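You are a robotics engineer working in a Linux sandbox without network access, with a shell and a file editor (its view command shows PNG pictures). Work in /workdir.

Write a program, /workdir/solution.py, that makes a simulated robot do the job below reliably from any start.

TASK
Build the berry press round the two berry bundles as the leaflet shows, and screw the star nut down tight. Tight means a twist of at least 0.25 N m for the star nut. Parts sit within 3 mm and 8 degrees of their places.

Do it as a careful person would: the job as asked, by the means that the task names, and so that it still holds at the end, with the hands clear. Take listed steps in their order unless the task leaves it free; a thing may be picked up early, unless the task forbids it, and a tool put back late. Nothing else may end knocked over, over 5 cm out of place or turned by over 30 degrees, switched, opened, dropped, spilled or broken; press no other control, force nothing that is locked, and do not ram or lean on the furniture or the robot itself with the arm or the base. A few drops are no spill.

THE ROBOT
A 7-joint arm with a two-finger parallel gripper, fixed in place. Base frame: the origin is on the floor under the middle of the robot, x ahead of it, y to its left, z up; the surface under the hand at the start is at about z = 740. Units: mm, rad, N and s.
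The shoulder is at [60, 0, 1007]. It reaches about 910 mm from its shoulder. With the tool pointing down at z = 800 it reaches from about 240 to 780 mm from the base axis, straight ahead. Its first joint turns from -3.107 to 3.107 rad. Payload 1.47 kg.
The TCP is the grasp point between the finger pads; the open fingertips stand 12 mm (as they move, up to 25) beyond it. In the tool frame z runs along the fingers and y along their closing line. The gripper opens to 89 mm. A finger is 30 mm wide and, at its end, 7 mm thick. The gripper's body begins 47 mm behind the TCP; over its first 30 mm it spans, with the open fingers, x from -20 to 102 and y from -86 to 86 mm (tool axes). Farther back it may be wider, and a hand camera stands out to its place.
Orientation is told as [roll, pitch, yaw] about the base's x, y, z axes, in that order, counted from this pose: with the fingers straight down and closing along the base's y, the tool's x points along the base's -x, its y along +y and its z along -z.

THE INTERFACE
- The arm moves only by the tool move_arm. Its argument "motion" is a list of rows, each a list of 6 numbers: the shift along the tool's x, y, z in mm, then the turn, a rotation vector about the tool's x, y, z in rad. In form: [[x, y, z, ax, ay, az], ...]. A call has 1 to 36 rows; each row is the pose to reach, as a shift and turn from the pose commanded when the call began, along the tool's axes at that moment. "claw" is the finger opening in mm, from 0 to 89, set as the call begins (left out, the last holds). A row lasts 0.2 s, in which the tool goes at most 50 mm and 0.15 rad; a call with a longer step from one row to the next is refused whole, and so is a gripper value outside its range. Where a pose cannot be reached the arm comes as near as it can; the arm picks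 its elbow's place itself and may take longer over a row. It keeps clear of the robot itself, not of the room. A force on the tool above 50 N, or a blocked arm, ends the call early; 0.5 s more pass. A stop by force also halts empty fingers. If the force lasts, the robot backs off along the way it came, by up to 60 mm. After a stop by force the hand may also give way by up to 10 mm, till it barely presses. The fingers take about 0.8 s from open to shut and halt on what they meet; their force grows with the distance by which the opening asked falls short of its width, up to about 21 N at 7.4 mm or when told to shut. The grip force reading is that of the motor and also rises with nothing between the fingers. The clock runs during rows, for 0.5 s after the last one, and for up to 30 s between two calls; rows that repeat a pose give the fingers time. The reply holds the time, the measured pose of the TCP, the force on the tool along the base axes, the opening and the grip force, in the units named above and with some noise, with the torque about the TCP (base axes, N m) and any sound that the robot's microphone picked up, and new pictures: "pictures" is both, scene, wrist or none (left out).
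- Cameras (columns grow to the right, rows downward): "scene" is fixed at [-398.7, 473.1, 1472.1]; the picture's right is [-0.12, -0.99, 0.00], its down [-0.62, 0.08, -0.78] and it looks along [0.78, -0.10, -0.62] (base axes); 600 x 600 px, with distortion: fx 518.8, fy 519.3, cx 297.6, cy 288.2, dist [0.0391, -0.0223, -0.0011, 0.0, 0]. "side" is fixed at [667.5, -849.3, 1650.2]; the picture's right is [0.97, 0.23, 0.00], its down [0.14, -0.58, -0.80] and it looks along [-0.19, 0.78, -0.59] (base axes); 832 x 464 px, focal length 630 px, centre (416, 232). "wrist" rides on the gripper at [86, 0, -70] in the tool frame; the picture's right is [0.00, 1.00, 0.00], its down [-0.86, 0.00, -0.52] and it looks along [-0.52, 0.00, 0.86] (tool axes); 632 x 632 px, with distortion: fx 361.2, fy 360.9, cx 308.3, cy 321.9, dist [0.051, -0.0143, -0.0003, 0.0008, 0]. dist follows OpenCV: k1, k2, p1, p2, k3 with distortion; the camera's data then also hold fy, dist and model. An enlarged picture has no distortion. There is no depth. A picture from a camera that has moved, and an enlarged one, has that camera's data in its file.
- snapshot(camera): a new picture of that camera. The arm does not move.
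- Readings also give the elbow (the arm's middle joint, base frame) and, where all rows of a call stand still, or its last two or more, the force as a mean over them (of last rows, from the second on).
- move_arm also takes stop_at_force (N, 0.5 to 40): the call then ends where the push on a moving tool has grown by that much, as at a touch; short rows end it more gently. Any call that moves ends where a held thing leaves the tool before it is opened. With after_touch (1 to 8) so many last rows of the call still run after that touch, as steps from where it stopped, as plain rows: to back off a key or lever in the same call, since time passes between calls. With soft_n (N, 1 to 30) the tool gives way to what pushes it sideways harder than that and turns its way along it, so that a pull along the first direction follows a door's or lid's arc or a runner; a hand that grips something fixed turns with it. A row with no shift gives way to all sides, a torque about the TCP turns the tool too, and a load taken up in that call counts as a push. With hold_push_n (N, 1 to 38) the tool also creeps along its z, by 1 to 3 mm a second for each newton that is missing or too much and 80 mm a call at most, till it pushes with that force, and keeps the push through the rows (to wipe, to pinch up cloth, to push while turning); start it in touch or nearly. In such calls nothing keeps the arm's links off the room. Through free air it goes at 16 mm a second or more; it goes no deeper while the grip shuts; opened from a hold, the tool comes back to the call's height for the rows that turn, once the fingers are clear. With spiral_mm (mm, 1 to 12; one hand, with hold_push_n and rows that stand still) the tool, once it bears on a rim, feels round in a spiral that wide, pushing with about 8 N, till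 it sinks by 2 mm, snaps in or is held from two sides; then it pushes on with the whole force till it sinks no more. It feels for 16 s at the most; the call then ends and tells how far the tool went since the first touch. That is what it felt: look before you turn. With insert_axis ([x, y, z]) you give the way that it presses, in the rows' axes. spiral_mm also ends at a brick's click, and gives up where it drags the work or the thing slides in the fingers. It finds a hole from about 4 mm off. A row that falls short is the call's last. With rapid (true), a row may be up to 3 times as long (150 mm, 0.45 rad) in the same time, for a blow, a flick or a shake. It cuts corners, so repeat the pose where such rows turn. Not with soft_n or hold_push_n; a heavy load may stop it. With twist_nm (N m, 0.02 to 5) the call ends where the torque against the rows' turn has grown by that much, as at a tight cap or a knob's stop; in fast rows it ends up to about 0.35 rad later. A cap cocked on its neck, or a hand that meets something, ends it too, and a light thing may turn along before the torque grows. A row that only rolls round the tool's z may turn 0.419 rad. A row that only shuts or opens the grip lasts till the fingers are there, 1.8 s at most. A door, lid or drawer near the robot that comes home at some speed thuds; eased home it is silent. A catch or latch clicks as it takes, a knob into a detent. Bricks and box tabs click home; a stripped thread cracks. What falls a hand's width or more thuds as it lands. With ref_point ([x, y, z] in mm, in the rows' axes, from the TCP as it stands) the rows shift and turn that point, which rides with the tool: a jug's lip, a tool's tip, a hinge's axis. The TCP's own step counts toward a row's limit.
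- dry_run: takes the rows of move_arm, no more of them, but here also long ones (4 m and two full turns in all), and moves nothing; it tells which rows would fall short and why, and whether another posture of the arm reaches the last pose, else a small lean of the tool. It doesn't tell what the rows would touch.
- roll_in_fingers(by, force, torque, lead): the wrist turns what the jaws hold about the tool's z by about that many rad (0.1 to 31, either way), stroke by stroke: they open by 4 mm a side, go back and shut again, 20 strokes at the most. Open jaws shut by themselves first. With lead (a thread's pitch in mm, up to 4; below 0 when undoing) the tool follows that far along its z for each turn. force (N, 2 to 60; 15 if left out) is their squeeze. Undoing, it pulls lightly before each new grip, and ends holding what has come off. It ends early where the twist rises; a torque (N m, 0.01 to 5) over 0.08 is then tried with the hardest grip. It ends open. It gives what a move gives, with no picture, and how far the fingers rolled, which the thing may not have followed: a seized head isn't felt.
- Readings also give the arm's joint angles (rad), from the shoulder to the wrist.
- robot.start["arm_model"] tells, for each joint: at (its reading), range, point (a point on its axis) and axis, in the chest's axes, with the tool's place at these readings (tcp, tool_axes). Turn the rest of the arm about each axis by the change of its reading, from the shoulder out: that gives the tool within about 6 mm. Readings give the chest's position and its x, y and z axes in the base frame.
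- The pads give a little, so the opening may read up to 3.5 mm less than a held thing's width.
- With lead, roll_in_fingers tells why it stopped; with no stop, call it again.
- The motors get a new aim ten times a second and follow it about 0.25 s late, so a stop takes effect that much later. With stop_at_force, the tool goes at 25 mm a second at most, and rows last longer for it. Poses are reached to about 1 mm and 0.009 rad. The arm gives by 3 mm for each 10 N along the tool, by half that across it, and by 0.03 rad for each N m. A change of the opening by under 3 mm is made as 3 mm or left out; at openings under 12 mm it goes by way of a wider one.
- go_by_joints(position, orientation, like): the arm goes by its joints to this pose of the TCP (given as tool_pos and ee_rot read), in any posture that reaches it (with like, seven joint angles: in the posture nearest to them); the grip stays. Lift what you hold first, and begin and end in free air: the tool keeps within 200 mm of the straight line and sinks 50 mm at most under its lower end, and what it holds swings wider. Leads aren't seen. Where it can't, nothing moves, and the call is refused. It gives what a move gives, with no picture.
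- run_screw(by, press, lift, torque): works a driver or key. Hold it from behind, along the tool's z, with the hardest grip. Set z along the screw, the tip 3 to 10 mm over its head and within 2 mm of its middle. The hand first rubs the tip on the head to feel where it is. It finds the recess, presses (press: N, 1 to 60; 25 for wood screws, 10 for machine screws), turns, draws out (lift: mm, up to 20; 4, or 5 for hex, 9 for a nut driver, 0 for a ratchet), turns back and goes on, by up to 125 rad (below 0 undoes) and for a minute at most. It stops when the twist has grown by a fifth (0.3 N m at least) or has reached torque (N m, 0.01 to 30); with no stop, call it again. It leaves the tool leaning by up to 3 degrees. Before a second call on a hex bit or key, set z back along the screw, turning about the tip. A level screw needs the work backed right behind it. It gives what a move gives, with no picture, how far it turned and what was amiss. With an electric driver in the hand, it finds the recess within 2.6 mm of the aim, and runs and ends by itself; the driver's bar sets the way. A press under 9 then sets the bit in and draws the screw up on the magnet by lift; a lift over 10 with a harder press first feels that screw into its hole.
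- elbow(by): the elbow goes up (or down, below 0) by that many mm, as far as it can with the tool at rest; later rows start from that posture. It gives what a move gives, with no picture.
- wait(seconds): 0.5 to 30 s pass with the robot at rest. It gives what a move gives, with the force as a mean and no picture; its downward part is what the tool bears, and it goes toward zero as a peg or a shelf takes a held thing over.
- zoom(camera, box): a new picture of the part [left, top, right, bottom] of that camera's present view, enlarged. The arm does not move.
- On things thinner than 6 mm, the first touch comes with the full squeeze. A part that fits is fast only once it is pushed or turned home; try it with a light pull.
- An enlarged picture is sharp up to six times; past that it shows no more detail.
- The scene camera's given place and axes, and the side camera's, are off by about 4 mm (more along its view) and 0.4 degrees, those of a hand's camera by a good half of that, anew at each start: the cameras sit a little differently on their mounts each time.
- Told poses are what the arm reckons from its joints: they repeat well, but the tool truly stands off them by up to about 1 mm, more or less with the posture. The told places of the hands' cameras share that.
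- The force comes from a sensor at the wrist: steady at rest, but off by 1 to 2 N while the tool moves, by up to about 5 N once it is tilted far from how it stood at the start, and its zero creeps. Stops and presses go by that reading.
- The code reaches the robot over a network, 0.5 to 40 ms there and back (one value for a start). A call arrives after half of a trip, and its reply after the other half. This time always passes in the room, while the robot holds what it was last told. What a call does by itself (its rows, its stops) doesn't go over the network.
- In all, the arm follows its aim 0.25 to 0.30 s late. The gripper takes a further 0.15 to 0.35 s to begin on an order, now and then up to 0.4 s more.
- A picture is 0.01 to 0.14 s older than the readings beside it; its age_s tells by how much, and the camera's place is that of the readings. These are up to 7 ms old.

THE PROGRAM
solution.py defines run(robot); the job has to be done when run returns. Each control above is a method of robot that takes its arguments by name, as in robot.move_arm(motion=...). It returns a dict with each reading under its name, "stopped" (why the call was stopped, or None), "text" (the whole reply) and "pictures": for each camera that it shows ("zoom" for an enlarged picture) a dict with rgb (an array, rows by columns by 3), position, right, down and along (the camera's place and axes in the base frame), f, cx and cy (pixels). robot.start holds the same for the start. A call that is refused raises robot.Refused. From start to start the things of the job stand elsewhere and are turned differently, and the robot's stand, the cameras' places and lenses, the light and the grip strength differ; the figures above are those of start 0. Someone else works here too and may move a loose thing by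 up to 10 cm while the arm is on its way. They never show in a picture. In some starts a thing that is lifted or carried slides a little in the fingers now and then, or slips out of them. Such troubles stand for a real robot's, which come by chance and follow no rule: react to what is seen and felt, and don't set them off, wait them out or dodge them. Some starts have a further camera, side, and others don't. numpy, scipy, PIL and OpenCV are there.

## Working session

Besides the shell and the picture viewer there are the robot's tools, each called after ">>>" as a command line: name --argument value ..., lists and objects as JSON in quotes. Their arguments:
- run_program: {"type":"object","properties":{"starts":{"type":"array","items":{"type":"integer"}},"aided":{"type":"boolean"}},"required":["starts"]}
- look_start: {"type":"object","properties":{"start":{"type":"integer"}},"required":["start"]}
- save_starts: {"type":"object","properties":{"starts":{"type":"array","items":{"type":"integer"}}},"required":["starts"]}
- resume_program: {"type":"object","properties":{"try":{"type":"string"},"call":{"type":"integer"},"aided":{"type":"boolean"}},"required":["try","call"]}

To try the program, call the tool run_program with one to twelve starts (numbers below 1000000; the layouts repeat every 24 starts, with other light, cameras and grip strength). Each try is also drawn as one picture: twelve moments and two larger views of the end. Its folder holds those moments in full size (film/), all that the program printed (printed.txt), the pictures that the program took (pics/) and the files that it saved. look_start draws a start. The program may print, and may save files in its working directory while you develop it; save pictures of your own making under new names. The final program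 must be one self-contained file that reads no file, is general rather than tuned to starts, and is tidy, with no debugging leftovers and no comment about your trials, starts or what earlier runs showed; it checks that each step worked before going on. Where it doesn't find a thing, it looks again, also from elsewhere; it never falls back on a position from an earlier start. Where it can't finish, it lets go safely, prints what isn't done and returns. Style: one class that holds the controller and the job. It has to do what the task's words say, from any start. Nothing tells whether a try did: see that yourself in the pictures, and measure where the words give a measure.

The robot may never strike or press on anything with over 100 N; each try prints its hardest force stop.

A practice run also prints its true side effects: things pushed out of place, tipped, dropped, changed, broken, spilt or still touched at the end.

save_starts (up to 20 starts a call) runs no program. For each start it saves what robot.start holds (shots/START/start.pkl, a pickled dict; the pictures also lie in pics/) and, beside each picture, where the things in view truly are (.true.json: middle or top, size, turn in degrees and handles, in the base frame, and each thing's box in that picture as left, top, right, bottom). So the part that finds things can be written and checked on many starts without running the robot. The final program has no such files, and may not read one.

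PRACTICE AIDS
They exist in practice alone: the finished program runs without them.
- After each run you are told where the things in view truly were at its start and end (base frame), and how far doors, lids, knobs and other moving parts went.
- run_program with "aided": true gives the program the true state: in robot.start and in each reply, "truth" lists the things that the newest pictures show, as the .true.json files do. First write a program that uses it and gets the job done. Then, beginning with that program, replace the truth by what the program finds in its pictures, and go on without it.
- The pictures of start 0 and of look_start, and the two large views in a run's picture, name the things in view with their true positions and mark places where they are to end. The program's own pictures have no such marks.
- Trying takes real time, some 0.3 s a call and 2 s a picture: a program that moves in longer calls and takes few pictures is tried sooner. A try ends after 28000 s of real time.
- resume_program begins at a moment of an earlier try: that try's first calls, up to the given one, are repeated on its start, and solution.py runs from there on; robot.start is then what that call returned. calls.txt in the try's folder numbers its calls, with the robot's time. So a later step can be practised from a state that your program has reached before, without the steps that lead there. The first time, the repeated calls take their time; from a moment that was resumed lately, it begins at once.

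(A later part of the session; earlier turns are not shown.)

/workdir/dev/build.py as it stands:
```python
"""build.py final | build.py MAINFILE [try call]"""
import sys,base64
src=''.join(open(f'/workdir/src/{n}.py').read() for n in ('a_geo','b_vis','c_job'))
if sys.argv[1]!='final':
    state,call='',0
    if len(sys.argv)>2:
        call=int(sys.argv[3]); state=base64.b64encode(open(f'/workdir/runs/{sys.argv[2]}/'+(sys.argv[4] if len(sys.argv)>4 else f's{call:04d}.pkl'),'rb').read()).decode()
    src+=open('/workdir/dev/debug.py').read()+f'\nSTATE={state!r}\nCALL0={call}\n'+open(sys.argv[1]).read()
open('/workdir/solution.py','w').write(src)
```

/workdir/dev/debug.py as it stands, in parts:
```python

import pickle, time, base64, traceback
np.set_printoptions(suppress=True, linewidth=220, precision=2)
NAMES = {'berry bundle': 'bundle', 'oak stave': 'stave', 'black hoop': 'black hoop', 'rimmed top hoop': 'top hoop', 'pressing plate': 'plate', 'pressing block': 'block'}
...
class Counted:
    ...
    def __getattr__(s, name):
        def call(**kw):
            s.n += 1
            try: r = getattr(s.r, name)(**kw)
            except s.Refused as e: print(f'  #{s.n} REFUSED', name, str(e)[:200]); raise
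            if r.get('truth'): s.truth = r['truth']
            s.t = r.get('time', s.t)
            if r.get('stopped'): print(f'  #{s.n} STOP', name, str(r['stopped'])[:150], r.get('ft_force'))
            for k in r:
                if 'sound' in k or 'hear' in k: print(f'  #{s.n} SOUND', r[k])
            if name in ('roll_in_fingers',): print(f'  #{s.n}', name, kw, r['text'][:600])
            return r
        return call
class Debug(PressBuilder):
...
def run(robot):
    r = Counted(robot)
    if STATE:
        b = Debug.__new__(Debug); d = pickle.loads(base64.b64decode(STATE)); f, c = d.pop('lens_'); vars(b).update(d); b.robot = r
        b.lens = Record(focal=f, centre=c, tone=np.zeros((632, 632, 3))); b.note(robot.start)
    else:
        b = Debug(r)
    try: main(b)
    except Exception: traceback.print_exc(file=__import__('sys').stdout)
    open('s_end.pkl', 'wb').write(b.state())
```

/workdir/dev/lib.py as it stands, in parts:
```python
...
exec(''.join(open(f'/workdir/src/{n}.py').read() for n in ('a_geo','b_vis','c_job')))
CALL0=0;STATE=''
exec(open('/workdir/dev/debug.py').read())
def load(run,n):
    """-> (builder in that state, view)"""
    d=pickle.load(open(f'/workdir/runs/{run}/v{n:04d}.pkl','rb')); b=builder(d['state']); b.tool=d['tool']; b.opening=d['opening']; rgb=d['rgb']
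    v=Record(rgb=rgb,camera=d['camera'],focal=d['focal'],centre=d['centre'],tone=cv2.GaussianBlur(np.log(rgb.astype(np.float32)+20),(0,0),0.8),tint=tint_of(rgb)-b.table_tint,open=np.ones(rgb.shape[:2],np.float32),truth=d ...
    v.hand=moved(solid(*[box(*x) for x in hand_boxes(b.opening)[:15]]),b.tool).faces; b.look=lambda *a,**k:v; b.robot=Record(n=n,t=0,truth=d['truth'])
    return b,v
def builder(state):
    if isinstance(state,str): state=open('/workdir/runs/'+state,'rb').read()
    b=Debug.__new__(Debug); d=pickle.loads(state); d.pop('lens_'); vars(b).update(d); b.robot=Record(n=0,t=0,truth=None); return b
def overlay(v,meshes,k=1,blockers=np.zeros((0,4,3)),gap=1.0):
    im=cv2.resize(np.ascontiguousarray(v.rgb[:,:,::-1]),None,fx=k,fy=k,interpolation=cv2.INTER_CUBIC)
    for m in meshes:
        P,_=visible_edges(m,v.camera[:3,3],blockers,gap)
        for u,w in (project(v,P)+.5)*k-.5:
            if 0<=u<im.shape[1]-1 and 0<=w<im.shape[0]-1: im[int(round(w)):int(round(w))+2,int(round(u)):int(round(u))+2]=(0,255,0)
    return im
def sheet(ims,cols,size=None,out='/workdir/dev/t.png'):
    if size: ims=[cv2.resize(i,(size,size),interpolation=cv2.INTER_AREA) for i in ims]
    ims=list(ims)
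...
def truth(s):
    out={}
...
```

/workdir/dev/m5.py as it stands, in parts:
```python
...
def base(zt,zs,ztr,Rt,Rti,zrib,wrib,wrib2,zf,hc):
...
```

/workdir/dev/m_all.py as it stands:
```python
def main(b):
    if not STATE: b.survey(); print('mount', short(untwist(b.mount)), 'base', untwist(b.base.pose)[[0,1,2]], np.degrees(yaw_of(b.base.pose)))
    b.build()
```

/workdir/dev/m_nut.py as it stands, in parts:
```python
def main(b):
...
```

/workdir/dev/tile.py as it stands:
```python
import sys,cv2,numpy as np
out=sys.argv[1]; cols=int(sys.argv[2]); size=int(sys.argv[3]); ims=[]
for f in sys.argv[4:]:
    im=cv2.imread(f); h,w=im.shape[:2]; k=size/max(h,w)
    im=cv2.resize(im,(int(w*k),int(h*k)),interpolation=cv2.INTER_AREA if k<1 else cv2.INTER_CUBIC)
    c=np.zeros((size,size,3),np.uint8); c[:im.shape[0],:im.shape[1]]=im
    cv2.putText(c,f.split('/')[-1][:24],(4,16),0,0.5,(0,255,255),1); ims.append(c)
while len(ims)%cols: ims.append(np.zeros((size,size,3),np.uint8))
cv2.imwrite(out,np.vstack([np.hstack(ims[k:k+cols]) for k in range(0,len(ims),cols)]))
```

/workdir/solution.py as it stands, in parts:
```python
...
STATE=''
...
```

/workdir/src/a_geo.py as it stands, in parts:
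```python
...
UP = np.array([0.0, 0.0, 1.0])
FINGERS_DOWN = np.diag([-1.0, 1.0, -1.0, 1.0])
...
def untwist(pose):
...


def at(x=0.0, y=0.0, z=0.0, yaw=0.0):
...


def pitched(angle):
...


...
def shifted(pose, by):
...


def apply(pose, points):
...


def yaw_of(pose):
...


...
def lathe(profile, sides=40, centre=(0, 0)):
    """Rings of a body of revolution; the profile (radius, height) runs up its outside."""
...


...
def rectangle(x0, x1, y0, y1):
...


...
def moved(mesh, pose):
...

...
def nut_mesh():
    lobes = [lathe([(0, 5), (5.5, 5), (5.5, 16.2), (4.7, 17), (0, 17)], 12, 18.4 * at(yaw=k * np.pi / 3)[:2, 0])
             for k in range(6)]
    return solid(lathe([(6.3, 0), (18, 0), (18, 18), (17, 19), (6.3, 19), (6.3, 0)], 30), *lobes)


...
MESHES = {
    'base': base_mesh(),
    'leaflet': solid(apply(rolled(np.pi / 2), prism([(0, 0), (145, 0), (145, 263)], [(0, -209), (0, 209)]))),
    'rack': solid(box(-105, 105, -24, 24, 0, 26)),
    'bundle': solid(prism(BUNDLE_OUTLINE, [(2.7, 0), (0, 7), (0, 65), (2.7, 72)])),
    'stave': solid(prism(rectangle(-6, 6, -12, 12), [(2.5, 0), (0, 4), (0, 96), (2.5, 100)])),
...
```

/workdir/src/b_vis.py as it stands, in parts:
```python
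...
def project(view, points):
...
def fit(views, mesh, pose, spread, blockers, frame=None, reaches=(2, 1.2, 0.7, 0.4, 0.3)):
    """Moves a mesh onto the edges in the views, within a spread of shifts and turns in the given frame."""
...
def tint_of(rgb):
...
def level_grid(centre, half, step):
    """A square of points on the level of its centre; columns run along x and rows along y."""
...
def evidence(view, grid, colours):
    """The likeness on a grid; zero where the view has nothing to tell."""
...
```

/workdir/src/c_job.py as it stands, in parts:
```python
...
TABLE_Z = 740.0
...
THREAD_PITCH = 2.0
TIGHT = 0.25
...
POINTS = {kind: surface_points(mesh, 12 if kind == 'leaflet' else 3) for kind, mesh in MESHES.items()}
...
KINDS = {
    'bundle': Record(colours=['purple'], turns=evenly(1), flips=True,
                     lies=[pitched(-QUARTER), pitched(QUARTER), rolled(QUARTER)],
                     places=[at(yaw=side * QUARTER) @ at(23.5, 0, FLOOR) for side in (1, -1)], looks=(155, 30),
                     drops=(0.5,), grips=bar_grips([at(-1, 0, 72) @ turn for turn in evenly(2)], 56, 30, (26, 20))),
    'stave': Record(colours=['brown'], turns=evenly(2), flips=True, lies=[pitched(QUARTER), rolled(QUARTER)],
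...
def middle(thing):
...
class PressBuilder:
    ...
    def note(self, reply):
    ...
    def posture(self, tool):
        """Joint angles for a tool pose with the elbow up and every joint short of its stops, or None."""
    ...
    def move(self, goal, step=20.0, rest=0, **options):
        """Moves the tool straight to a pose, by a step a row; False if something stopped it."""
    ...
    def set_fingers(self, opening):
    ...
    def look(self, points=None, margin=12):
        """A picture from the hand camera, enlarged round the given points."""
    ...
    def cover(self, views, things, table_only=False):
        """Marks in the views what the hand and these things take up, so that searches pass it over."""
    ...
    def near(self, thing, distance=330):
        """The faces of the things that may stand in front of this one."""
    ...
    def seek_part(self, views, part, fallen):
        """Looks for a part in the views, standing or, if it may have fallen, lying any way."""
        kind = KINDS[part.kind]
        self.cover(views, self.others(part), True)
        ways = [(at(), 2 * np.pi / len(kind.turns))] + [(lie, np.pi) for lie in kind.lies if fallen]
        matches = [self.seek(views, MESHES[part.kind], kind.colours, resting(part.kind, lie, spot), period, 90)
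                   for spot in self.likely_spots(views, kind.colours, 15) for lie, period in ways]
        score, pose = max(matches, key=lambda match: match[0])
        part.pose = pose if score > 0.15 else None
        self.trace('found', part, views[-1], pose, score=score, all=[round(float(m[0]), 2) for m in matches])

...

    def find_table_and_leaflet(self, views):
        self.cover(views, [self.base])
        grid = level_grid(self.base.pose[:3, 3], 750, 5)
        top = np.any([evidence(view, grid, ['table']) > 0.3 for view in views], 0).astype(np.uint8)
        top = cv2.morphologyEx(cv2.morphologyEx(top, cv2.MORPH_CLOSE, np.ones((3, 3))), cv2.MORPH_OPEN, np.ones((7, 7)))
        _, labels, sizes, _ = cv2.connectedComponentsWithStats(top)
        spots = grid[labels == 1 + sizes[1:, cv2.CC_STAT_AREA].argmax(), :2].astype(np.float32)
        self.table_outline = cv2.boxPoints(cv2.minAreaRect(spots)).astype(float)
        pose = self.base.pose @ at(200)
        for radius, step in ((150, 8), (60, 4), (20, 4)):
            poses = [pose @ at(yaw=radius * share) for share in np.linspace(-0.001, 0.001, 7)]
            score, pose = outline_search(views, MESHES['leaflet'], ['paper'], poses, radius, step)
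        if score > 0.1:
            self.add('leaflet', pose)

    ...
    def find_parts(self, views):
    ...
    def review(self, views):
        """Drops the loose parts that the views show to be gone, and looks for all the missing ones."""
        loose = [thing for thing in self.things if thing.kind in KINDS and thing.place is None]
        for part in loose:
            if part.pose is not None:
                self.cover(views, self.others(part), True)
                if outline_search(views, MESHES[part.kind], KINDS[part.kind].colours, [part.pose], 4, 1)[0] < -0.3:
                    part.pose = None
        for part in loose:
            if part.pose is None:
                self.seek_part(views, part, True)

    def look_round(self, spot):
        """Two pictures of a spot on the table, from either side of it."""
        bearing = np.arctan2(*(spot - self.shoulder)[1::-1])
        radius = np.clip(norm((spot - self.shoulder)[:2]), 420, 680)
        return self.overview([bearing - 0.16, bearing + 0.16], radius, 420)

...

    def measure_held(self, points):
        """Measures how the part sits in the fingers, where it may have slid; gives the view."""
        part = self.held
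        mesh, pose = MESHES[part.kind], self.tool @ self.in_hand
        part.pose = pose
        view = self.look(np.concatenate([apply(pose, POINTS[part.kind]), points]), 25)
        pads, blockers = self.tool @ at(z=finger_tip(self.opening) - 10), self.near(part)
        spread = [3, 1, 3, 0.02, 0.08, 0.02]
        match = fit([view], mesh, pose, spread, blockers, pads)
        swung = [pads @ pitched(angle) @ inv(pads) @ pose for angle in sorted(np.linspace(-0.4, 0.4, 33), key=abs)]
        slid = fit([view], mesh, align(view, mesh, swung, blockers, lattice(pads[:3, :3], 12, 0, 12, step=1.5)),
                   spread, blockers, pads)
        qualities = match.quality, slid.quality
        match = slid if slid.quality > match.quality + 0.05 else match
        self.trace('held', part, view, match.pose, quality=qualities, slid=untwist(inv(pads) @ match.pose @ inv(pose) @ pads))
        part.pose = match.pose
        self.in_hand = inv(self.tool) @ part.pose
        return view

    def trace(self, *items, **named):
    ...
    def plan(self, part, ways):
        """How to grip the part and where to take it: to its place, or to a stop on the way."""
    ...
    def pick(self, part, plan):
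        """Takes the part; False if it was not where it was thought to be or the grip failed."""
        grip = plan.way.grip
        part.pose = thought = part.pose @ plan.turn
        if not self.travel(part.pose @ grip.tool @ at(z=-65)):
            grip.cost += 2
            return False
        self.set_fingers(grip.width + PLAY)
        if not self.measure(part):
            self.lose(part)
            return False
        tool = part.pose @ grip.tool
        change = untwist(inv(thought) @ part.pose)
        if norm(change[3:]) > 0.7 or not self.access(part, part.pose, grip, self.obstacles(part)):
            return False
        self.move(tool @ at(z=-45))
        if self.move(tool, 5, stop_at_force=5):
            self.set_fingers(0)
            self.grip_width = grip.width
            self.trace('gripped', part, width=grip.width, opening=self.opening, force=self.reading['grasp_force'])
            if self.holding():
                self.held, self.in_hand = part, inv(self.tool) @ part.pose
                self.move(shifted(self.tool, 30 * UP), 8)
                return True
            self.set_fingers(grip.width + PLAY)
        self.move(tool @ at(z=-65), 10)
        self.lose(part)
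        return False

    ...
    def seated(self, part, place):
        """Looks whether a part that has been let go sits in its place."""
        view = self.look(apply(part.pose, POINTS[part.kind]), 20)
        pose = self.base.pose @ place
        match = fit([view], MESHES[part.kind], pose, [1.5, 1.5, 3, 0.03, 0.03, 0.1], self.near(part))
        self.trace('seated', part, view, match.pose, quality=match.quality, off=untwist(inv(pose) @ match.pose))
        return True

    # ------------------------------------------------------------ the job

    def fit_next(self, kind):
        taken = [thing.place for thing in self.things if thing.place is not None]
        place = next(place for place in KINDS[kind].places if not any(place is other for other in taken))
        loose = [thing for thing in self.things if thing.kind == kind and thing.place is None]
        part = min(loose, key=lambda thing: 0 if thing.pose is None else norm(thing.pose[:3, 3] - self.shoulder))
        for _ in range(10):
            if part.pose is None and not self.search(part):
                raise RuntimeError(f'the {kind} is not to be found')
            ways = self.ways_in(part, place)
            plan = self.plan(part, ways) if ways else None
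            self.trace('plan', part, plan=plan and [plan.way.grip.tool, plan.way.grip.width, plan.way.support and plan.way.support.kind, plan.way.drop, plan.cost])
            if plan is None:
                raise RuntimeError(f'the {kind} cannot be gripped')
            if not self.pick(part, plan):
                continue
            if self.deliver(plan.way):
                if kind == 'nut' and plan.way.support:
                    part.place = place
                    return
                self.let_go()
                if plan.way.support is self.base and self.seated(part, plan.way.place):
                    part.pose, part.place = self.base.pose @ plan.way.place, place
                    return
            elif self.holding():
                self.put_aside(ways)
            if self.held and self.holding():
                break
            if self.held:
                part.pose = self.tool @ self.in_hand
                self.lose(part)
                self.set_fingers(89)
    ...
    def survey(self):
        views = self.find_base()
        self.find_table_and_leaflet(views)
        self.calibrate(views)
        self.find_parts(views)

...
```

```bash
cd /workdir && grep -E '^#|^==|STOP|mount' runs/013_start1/printed.txt | grep -v '^#[0-9]* t[0-9]* \(base\)' | cut -c1-220 | tail -52; echo; head -12 runs/013_start3/printed.txt; head -12 runs/013_start2/printed.txt; sed -n 66,80p runs/013_start2/calls.txt | cut -c1-200
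```

```text
#21 t46 measure bundle score=0.76 quality=0.71 <350 389 739 y-70 t0> | err [-0.52 1.18 -1.24] yaw 0 tilt 0
#24 t51 gripped bundle width=56 opening=55.90 force=27.50
#27 t57 held bundle quality=[0.76 0.68] slid=[-1.3 -0.7 0.4 | 0.1 1.7 -0.2] | err [0.76 -1.00 -0.63] yaw 1 tilt 0
#30 t64 held bundle quality=[0.71 0.59] slid=[0.4 0.4 0.1 | 0.2 -0.2 0.3] | err [0.84 -1.06 -1.15] yaw 0 tilt 2
#32 t69 lowered bundle left=[0.57 -0.22 0.51] force=[1.40 -0.30 -1.40]
#35 t72 seated bundle quality=0.66 off=[-1.2 0.7 -1.6 | -0.0 0.2 0.1] | err [1.11 -0.50 -1.64] yaw -0 tilt 0
== #35 bundle cpu 17
#35 t72 plan bundle plan=[<-3 0 68 y180 t22> 56 base 0.50 1.30]
#37 t75 measure bundle score=0.84 quality=0.64 <133 670 740 y-39 t0> | err [-0.14 0.29 0.08] yaw 0 tilt 0
#40 t80 gripped bundle width=56 opening=55.90 force=27.70
#45 t86 held bundle quality=[0.80 0.78] slid=[-1.7 -0.4 3.0 | 0.1 1.5 0.0] | err [-0.23 0.87 -0.67] yaw -0 tilt 1
#48 t94 held bundle quality=[0.80 0.80] slid=[-0.1 -0.1 0.0 | -0.1 -0.1 0.0] | err [0.56 -0.23 -0.45] yaw -0 tilt 0
#50 t98 lowered bundle left=[-0.39 0.36 -0.28] force=[-1.30 0.60 -0.10]
#53 t101 seated bundle quality=0.83 off=[-0.6 -0.4 2.2 | -0.0 0.3 -0.7] | err [0.41 0.40 2.10] yaw 0 tilt 0
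== #53 plate cpu 20
#53 t101 plan plate plan=[<1 0 44 y180 t16> 34 base 0.50 1.12]
#56 t111 measure plate score=0.95 quality=0.93 <835 111 740 y-172 t0> | err [0.47 0.16 -0.21] yaw 73 tilt 0
#59 t116 gripped plate width=34 opening=33.20 force=27.60
#63 t121 held plate quality=[0.89 0.89] slid=[-0.3 -0.7 0.4 | 0.1 0.1 0.1] | err [0.15 0.18 -0.51] yaw 73 tilt 0
#65 t130 lowered plate left=[0.25 -0.07 0.22] force=[-0.50 -0.50 -0.90]
#68 t133 seated plate quality=0.84 off=[-0.1 0.4 0.3 | -0.1 -0.1 -2.6] | err [-0.28 -0.15 0.21] yaw 71 tilt 0
== #68 block cpu 27
#68 t133 plan block plan=[<0 0 30 y180 t0> 28 base 0.50 0.57]
#71 t138 measure block score=0.86 quality=0.79 <385 263 739 y-131 t0> | err [0.12 -0.03 -0.78] yaw 0 tilt 0
#74 t143 gripped block width=28 opening=28.10 force=28.00
#78 t149 held block quality=[0.97 0.97] slid=[-1.0 -0.1 1.0 | -0.1 -0.6 -0.4] | err [0.95 -0.83 -1.69] yaw 0 tilt 0
#80 t155 lowered block left=[0.52 -0.91 0.25] force=[1.70 -2.20 0.00]
#83 t158 seated block quality=0.96 off=[0.7 -0.5 -2.4 | 0.3 -0.1 -0.8] | err [0.40 -0.82 -2.44] yaw -0 tilt 0
== #83 nut cpu 31
#83 t158 plan nut plan=[<0 0 28 y180 t0> 43 base 0.00 0.82]
#87 t163 measure nut score=0.57 quality=0.85 <460 247 740 y-46 t0>
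#90 t168 gripped nut width=43 opening=43.20 force=27.70
#94 t172 held nut quality=[0.81 0.82] slid=[-0.4 -0.8 0.4 | 0.0 -0.3 0.1]
#95 t175 lowered nut left=[0.29 -0.98 -0.02] force=[-0.50 0.20 -1.20]
#96 start h 168.45 q7 -2.18 F [-0.6, 0.2, -1.3] M [-0.02, -0.07, 0.0] open 43.2 None
  #98 STOP move_arm stopped in row 4: the force on the tool changed by as much as was asked; the commanded pose now lies on the row's line, as far along as the tool got [-0.5, 0.0, -1.3]
#98 touch h 167.35 q7 -2.17 F [-0.5, 0.0, -1.3] M [0.02, -0.05, 0.0] open 43.2 stopped in row 4: the force on the tool changed by as much as was asked; the commanded pose now lies on the row's line, as far along as the t
#100 turn h 165.75 q7 -1.31 F [-3.7, -1.2, 3.2] M [-0.01, -0.05, 0.04] open 43.2 None
#101 turn h 165.55 q7 -0.44 F [-2.0, 2.2, 2.0] M [-0.02, -0.05, 0.04] open 43.2 None
#102 turn h 165.15 q7 0.43 F [-1.9, 1.9, 2.0] M [-0.02, -0.02, 0.04] open 43.2 None
#103 turn h 164.95 q7 1.28 F [-3.0, 1.7, 3.6] M [-0.04, -0.01, 0.04] open 43.2 None
#104 turn h 164.75 q7 2.15 F [-1.5, 2.2, 2.9] M [0.17, -0.11, 0.04] open 43.2 None
#106 pull h 164.75 q7 2.15 F [0.2, 3.4, -1.6] M [0.22, -0.18, 0.03] open 43.2 None
#107 back h 164.75 q7 2.15 F [-0.6, 2.8, -0.2] M [0.18, -0.22, 0.03] open 43.2 None
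#108 roll h 161.86 q7 2.23 F [-0.2, 0.0, -0.1] M [0.01, -0.03, 0.0] open 64.5 None
#110 roll h 158.96 q7 2.27 F [-0.1, -0.1, -0.1] M [0.02, -0.01, -0.01] open 64.5 None
  #112 STOP roll_in_fingers the twist at the wrist rose to the torque asked for [0.0, -0.2, -0.1]
#112 roll h 157.44 q7 0.23 F [0.0, -0.2, -0.1] M [0.04, 0.01, 0.0] open 64.8 the twist at the wrist rose to the torque asked for
  #114 STOP roll_in_fingers the twist at the wrist rose to the torque asked for [0.1, -0.1, -0.1]
#114 roll h 157.54 q7 0.22 F [0.1, -0.1, -0.1] M [0.03, 0.01, 0.0] open 64.5 the twist at the wrist rose to the torque asked for
  #116 STOP roll_in_fingers the twist at the wrist rose to the torque asked for [0.2, -0.2, -0.2]
#116 roll h 157.54 q7 0.22 F [0.2, -0.2, -0.2] M [0.03, 0.04, 0.0] open 64.5 the twist at the wrist rose to the torque asked for

#14 t23 found bundle score=2.04 all=[2.04 1.21 2.04] <525 421 740 y57 t0> | err [1.91 -0.48 0.00] yaw -5 tilt 0
#14 t23 found bundle score=1.21 all=[1.21] <184 580 740 y-123 t0> | err [-0.59 0.52 0.00] yaw -0 tilt 0
#14 t23 found top hoop score=1.59 all=[1.57 1.59 1.57 -0.03] <707 200 740 y63 t0> | err [0.01 0.02 0.50] yaw 1 tilt 0
#14 t23 found plate score=1.90 all=[1.90 0.05 0.00 0.05] <850 126 740 y-10 t0> | err [0.51 0.52 0.00] yaw -60 tilt 0
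#14 t23 found block score=0.73 all=[0.64 0.66 0.73 0.51] <840 -315 740 y48 t0> | err [675.51 -800.48 0.01] yaw 18 tilt 0
#14 t23 found nut score=1.28 all=[1.28] <442 133 740 y30 t0>
#14 t23 found black hoop score=0.97 all=[0.97 0.10 0.97 0.06] <358 504 740 y157 t0> | err [0.01 0.52 0.00] yaw 2 tilt 0
mount [-1.2 0.4 1.0 | -0.0 0.2 0.1] base [516.51 304.02 739.93] 44.97870576973393
== #14 bundle cpu 12
#14 t23 plan bundle plan=[<-3 0 68 y180 t22> 56 base 0.50 1.42]
#17 t38 measure bundle score=0.86 quality=0.76 <186 579 740 y-124 t0> | err [0.77 0.04 0.45] yaw -1 tilt 0
#20 t43 gripped bundle width=56 opening=56.20 force=27.70
#14 t21 found bundle score=1.52 all=[1.52 1.35] <335 371 740 y57 t0> | err [-0.11 1.27 0.00] yaw -0 tilt 0
#14 t21 found bundle score=0.81 all=[0.81] <409 278 740 y180 t0> | err [1.39 1.27 0.00] yaw -10 tilt 0
#14 t21 found top hoop score=1.57 all=[1.56 1.57 0.13 1.57] <736 213 740 y42 t0> | err [-0.01 -0.73 0.50] yaw -1 tilt 0
#14 t21 found plate score=1.88 all=[1.88 0.00 0.03 0.03] <869 129 740 y7 t0> | err [1.49 0.77 0.00] yaw -72 tilt 0
#14 t21 found block score=1.09 all=[1.09 0.40 0.33 0.40] <463 171 740 y90 t0> | err [-0.51 1.27 0.01] yaw -5 tilt 0
#14 t21 found nut score=1.80 all=[1.80] <641 332 740 y52 t0>
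#14 t21 found black hoop score=1.17 all=[1.17 0.11 0.11 1.17] <431 478 740 y33 t0> | err [0.49 0.77 0.00] yaw -2 tilt 0
mount [-2.4 1.2 1.8 | -0.1 -0.1 -0.2] base [516.49 303.77 740.04] 44.95717217382672
== #14 bundle cpu 12
#14 t21 plan bundle plan=[<-2 0 68 y-0 t10> 56 base 0.50 1.48]
#18 t39 measure bundle score=0.33 quality=0.71 <408 276 740 y-169 t0> | err [0.22 -0.94 -0.43] yaw 1 tilt 0
#21 t44 gripped bundle width=56 opening=56.00 force=27.20
66 128.0 s go_by_joints
67 129.1 s go_by_joints
68 130.3 s move_arm
69 130.3 s zoom
70 131.3 s move_arm
71 133.7 s move_arm
72 135.0 s move_arm
73 136.3 s move_arm
74 138.3 s move_arm
```

View /workdir/runs/013_start1/film.png

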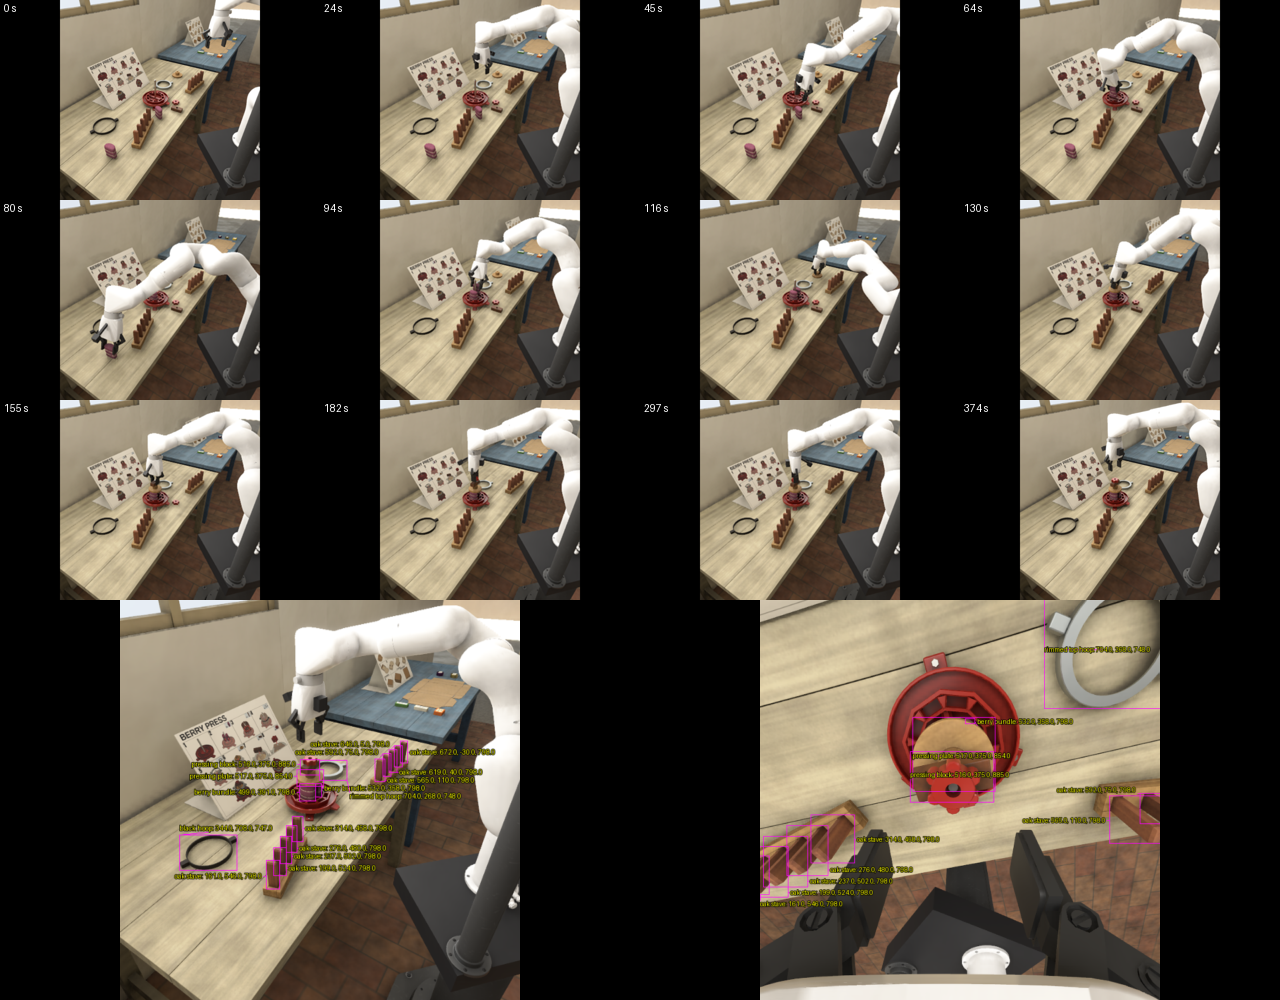

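```bash
cd /workdir
ls runs/013_start3/*.pkl | head -8; cat > dev/k9.py <<'EOF'
exec(open('/workdir/dev/lib.py').read())
run=sys.argv[1]
ns=sorted(int(f[-8:-4]) for f in glob.glob(f'/workdir/runs/{run}/v*.pkl'))[:3]
b=builder(f'{run}/'+sorted(glob.glob(f'/workdir/runs/{run}/s0*.pkl'))[0].split('/')[-1])
ims=[]
for n in ns:
    _,v=load(run,n); v.camera=v.camera@b.mount
    im=overlay(v,[moved(MESHES[t.kind],t.pose) for t in b.things if t.pose is not None and t.kind in ('block','nut','leaflet')],1)
    c=b.table_outline
    for p,q in zip(c,np.roll(c,-1,0)):
        for u,w in project(v,np.c_[np.linspace(p,q,200),np.full(200,740)]):
            if 0<u<632 and 0<w<632: cv2.circle(im,(int(u),int(w)),1,(0,0,255),-1)
    ims.append(im)
print(apply(inv(b.base.pose),np.c_[b.table_outline,np.full(4,740)]))
sheet(ims,3,560)
EOF
python dev/k9.py 013_start3
```

```text
runs/013_start3/s0014.pkl
runs/013_start3/s0031.pkl
runs/013_start3/s0050.pkl
runs/013_start3/s0065.pkl
runs/013_start3/s_end.pkl
runs/013_start3/v0002.pkl
runs/013_start3/v0004.pkl
runs/013_start3/v0006.pkl
[[-250.37  679.59    0.07]
 [-249.86 -688.66    0.07]
 [ 637.56 -688.33    0.07]
 [ 637.05  679.92    0.07]]
```

View /workdir/dev/t.png

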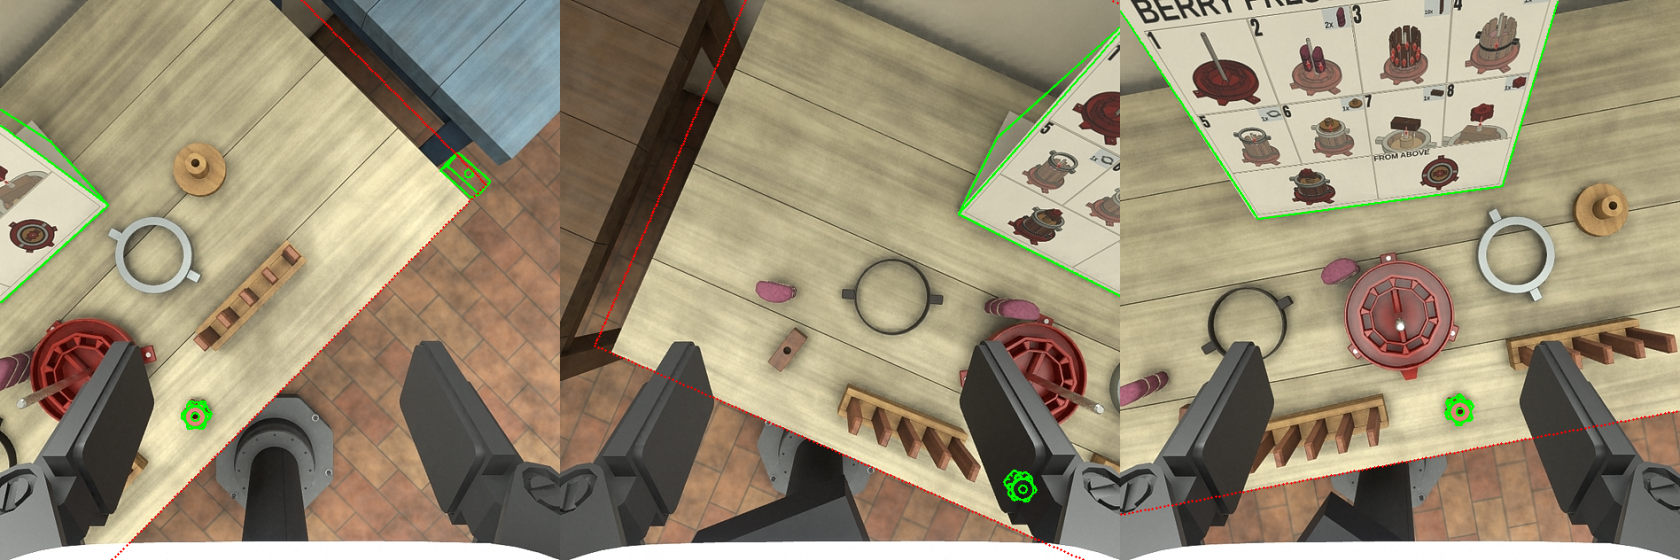

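```bash
cd /workdir && cat > dev/k10.py <<'EOF'
exec(open('/workdir/dev/lib.py').read())
b=builder('013_start2/s_end.pkl')
tilt=np.arccos(b.camera_in_tool[2,2])
for h in (300,360,420,480,560,620):
    ok=[]
    for r in range(300,900,20):
        eye=apply(at(*b.shoulder[:2], TABLE_Z + h, 0.4), [r, 0, 0])
        tool = at(*eye, 0.4+np.pi) @ pitched(tilt) @ FINGERS_DOWN @ at(*-b.camera_in_tool[:3, 3])
        if b.posture(tool) is not None: ok.append(r)
    print(h,ok[0],ok[-1])
print(b.joint_range)
EOF
python dev/k10.py; cat runs/013_start2/calls.txt | tail -3; python dev/tile.py dev/t.png 4 400 runs/013_start1/o0087.jpg runs/013_start1/o0094.jpg runs/013_start1/o0083.jpg runs/013_start1/o0078.jpg $(ls runs/013_start1/pics/*.png | tail -4)
```

```text
300 560 860
360 520 840
420 480 840
480 400 800
560 300 760
620 300 720
[[-3.05  3.05]
 [-2.02  2.06]
 [-3.05  3.05]
 [-0.05  3.16]
 [-3.05  3.05]
 [-1.66  3.11]
 [-3.05  3.05]]
72 135.0 s move_arm
73 136.3 s move_arm
74 138.3 s move_arm
```

View /workdir/dev/t.png

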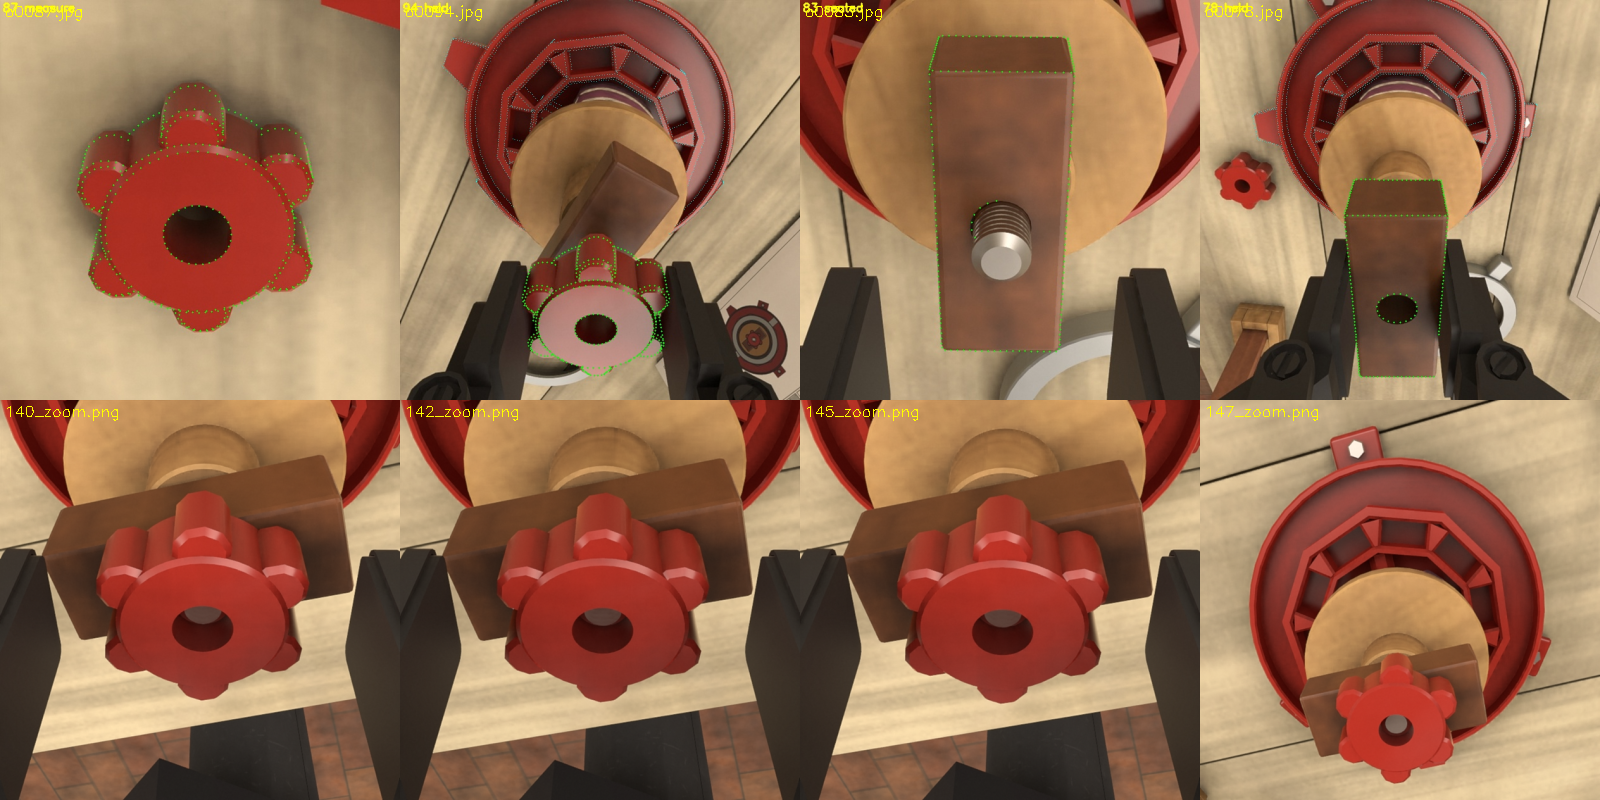

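```bash
cd /workdir && python - <<'EOF'
import re
p='src/a_geo.py'; s=open(p).read()
s=s.replace("lathe([(0, 5), (5.5, 5), (5.5, 16.2), (4.7, 17), (0, 17)], 12,","lathe([(0, 0), (4.3, 0), (5.5, 1.2), (5.5, 15.8), (4.3, 17), (0, 17)], 12,")
open(p,'w').write(s)
p='src/c_job.py'; s=open(p).read()
old=s[s.index("    def find_table_and_leaflet"):s.index("        pose = self.base.pose @ at(200)")]
new='''    def find_table(self, views):
        """The rectangle round the table's colour, cut back to where that colour prevails."""
        self.cover(views, [self.base])
        grid = level_grid(self.base.pose[:3, 3], 750, 5)
        votes = np.array([evidence(view, grid, ['table']) for view in views])
        seen, top = votes.any(0), (votes > 0.3).any(0).astype(np.uint8)
        top = cv2.morphologyEx(cv2.morphologyEx(top, cv2.MORPH_CLOSE, np.ones((3, 3))), cv2.MORPH_OPEN, np.ones((7, 7)))
        _, labels, sizes, _ = cv2.connectedComponentsWithStats(top)
        top = labels == 1 + sizes[1:, cv2.CC_STAT_AREA].argmax()
        centre, size, angle = cv2.minAreaRect(grid[top, :2].astype(np.float32))
        frame = at(*centre, yaw=np.radians(angle))
        spots = apply(inv(frame), grid)[..., :2]
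        inside = (np.abs(spots) < np.array(size) / 2).all(-1)
        limits = []
        for axis in (0, 1):
            strips = np.arange(-size[axis] / 2, size[axis] / 2 + 8, 8)
            table, whole = (np.histogram(spots[inside & mask, axis], strips)[0] for mask in (top, top | seen))
            kept = np.nonzero(table > 0.5 * whole)[0]
            limits += [strips[kept[0]] + 4, strips[kept[-1]] + 4]
        self.table_outline = apply(frame, np.c_[rectangle(*limits), np.zeros(4)])[:, :2]

    def find_leaflet(self, views):
'''
s=s.replace(old,new)
s=s.replace("        self.find_table_and_leaflet(views)\n","        self.find_table(views)\n        self.find_leaflet(views)\n")
s=s.replace("radius = np.clip(norm((spot - self.shoulder)[:2]), 420, 680)","radius = np.clip(norm((spot - self.shoulder)[:2]), 500, 720)")
s=s.replace("        part.pose = pose if score > 0.15 else None\n","        part.pose = pose if score > 0.15 else None\n")
s=s.replace("""        loose = [thing for thing in self.things if thing.kind in KINDS and thing.place is None]
        for part in loose:""","""        loose = [thing for thing in self.things if thing.kind in KINDS and thing.place is None and views]
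        for part in loose:""")
s=s.replace("""        if self.move(tool, 5, stop_at_force=5):
            self.set_fingers(0)""","""        if self.move(tool, 5, stop_at_force=5) and self.between_fingers(part):
            self.set_fingers(0)""")
s=s.replace("""    def measure_held(self, points):""",'''    def between_fingers(self, part):
        """Whether the part is still where it was measured, now that the open fingers stand round it."""
        view = self.look(apply(part.pose, POINTS[part.kind]), 30)
        frame = at(*middle(part))
        match = fit([view], MESHES[part.kind], part.pose, [1.5, 1.5, 1, 0.01, 0.01, 0.03], self.near(part), frame)
        self.trace('between', part, view, match.pose, quality=match.quality, off=untwist(inv(frame) @ match.pose @ inv(part.pose) @ frame))
        return match.quality > 0.4

    def measure_held(self, points):''')
s=s.replace("""    # ------------------------------------------------------------ the job
""",'''    def start_thread(self):
        """Turns the held nut on the spindle under a light push; True if it then withstands a light pull."""
        self.move(shifted(self.tool, -8 * UP), 0.4, stop_at_force=3)
        angles = np.arange(0.15, min(2.7 - self.reading['joint angles'][6], 5.4), 0.15)
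        self.note(self.robot.move_arm(motion=[[0, 0, 0, 0, 0, float(angle)] for angle in angles], hold_push_n=4,
                                      twist_nm=0.2, ref_point=self.in_hand[:3, 3].tolist()))
        pressed = self.tool
        self.trace('turned', self.held, h=(self.tool @ self.in_hand)[2, 3] - TABLE_Z, angle=angles[-1], moment=self.reading['moment'])
        self.move(shifted(pressed, 5 * UP), 0.4, stop_at_force=6)
        self.trace('pulled', self.held, rise=(self.tool - pressed)[2, 3], force=self.reading['ft_force'])
        if (self.tool - pressed)[2, 3] > 2.5:
            return False
        self.note(self.robot.move_arm(motion=[[0.0] * 6] * 6, hold_push_n=1))
        return True

    def tighten(self):
        """Turns the nut down until it stands still under more than the twist asked for."""
        for _ in range(8):
            reply = self.robot.roll_in_fingers(by=4 * np.pi, lead=THREAD_PITCH, torque=1.4 * TIGHT)
            self.note(reply)
            self.trace('rolled', None, by=reply['fingers rolled'], z=self.tool[2, 3] - TABLE_Z, stopped=reply['stopped'])
            if 'torque' in str(reply['stopped']) and abs(reply['fingers rolled']) < 0.3:
                return True
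        return False

    # ------------------------------------------------------------ the job
''')
s=s.replace("""                if kind == 'nut' and plan.way.support:
                    part.place = place
                    return
""","""                if kind == 'nut' and plan.way.support:
                    if not self.start_thread() or not self.tighten():
                        break
                    self.held, part.place = None, place
                    self.move(self.tool @ at(z=-70), 12)
                    return
""")
open(p,'w').write(s)
p='dev/debug.py'; s=open(p).read()
s=s.replace("import pickle, time, base64, traceback\n","import pickle, time, base64, traceback, builtins\ndef print(*a, **k):\n    k.pop('flush', None)\n    if CALL0 is None or __name__ == '__main__' and 'OFFLINE' in globals(): return builtins.print(*a, **k)\n    with open('trace.txt', 'a') as f: builtins.print(*a, file=f, **k)\n")
s=s.replace("            if name in ('roll_in_fingers',): print(f'  #{s.n}', name, kw, r['text'][:600])\n","")
s=s.replace("    try: main(b)\n    except Exception: traceback.print_exc(file=__import__('sys').stdout)\n","    try: main(b); builtins.print('DONE')\n    except Exception as e: print(traceback.format_exc()); builtins.print('FAILED', repr(e))\n")
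open(p,'w').write(s)
p='dev/lib.py'; s=open(p).read()
s=s.replace("CALL0=0;STATE=''","CALL0=0;STATE='';OFFLINE=1")
open(p,'w').write(s)
EOF
cat > dev/k11.py <<'EOF'
# offline survey replay: table + parts
exec(open('/workdir/dev/lib.py').read())
for run in sys.argv[1:]:
    ns=sorted(int(f[-8:-4]) for f in glob.glob(f'/workdir/runs/{run}/v*.pkl'))[:3]
    b=builder(f'{run}/'+sorted(glob.glob(f'/workdir/runs/{run}/s0*.pkl'))[0].split('/')[-1])
    views=[]
    for n in ns:
        _,v=load(run,n); v.camera=v.camera@b.mount; v.tint=tint_of(v.rgb)-b.table_tint; views.append(v)
    b.things=[b.base]; b.robot.truth=[dict(name=[k for k,x in NAMES.items() if x==kind][0],centre=apply(p,UP*POINTS[kind][:,2].max()/2),yaw=np.degrees(yaw_of(p)),tilt=0) for kind,p in truth(int(run.split('start')[1]))]
    import os; os.chdir('/tmp')
    b.find_table(views); b.find_leaflet(views); print(run,apply(inv(b.base.pose),np.c_[b.table_outline,np.full(4,740)])[:,:2].round().tolist()); b.find_parts(views)
EOF
python dev/k11.py 013_start3 013_start1 | cut -c1-170; grep -n "rolled" runs/013_start1/printed.txt | head -3
```

```text
013_start3 [[-247.0, -647.0], [633.0, -647.0], [633.0, 649.0], [-247.0, 649.0]]
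#0 t0 found bundle score=2.04 all=[2.04 1.21 2.04] <525 421 740 y57 t0> | err [1.91 -0.48 0.00] yaw -5 tilt 0
#0 t0 found bundle score=1.21 all=[1.21] <184 580 740 y-123 t0> | err [-0.59 0.52 0.00] yaw -0 tilt 0
#0 t0 found top hoop score=1.59 all=[1.57 1.59 1.57 -0.03] <707 200 740 y63 t0> | err [0.01 0.02 0.00] yaw 1 tilt 0
#0 t0 found plate score=1.91 all=[1.90 -0.64 1.90 1.91] <851 126 740 y15 t0> | err [1.51 0.52 0.00] yaw -35 tilt 0
#0 t0 found block score=0.78 all=[0.78 0.00] <165 486 740 y30 t0> | err [0.51 0.52 0.01] yaw 0 tilt 0
#0 t0 found nut score=1.20 all=[1.20] <442 133 740 y30 t0>
#0 t0 found black hoop score=0.97 all=[0.97 0.97 0.06 -0.02] <358 504 740 y157 t0> | err [0.01 0.52 0.00] yaw 2 tilt 0
013_start1 [[-244.0, -648.0], [596.0, -644.0], [590.0, 652.0], [-250.0, 648.0]]
#0 t0 found bundle score=1.12 all=[1.12 0.71] <351 393 740 y108 t0> | err [-0.22 5.05 0.00] yaw 178 tilt 0
#0 t0 found bundle score=0.71 all=[0.71] <133 672 740 y-38 t0> | err [-0.22 2.05 0.00] yaw 1 tilt 0
#0 t0 found top hoop score=1.60 all=[1.59 1.59 1.58 1.60] <705 269 740 y102 t0> | err [0.88 0.55 0.00] yaw -1 tilt 0
#0 t0 found plate score=1.89 all=[1.87 0.00 1.89] <836 112 740 y-7 t0> | err [0.88 0.55 0.00] yaw 58 tilt 0
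#0 t0 found block score=1.06 all=[1.06 1.06] <387 265 740 y48 t0> | err [1.88 2.05 0.01] yaw -1 tilt 0
#0 t0 found nut score=0.62 all=[0.62] <460 248 740 y15 t0>
#0 t0 found black hoop score=1.14 all=[0.21 0.16 1.14 1.13] <344 708 740 y117 t0> | err [-0.12 0.05 0.00] yaw -0 tilt 0
102:fingers rolled: 12.566
117:fingers rolled: 12.566
133:fingers rolled: 8.168
```

```bash
cd /workdir && python - <<'EOF'
p='dev/debug.py'; s=open(p).read()
s=s.replace("            return r\n        return call","            if name == 'roll_in_fingers' and 'fingers rolled' not in r:\n                print('KEYS', list(r)); r['fingers rolled'] = float(r['text'].split('fingers rolled:')[1].split()[0])\n            return r\n        return call")
open(p,'w').write(s)
EOF
python dev/build.py dev/m_all.py
```

```text
(no output)
```

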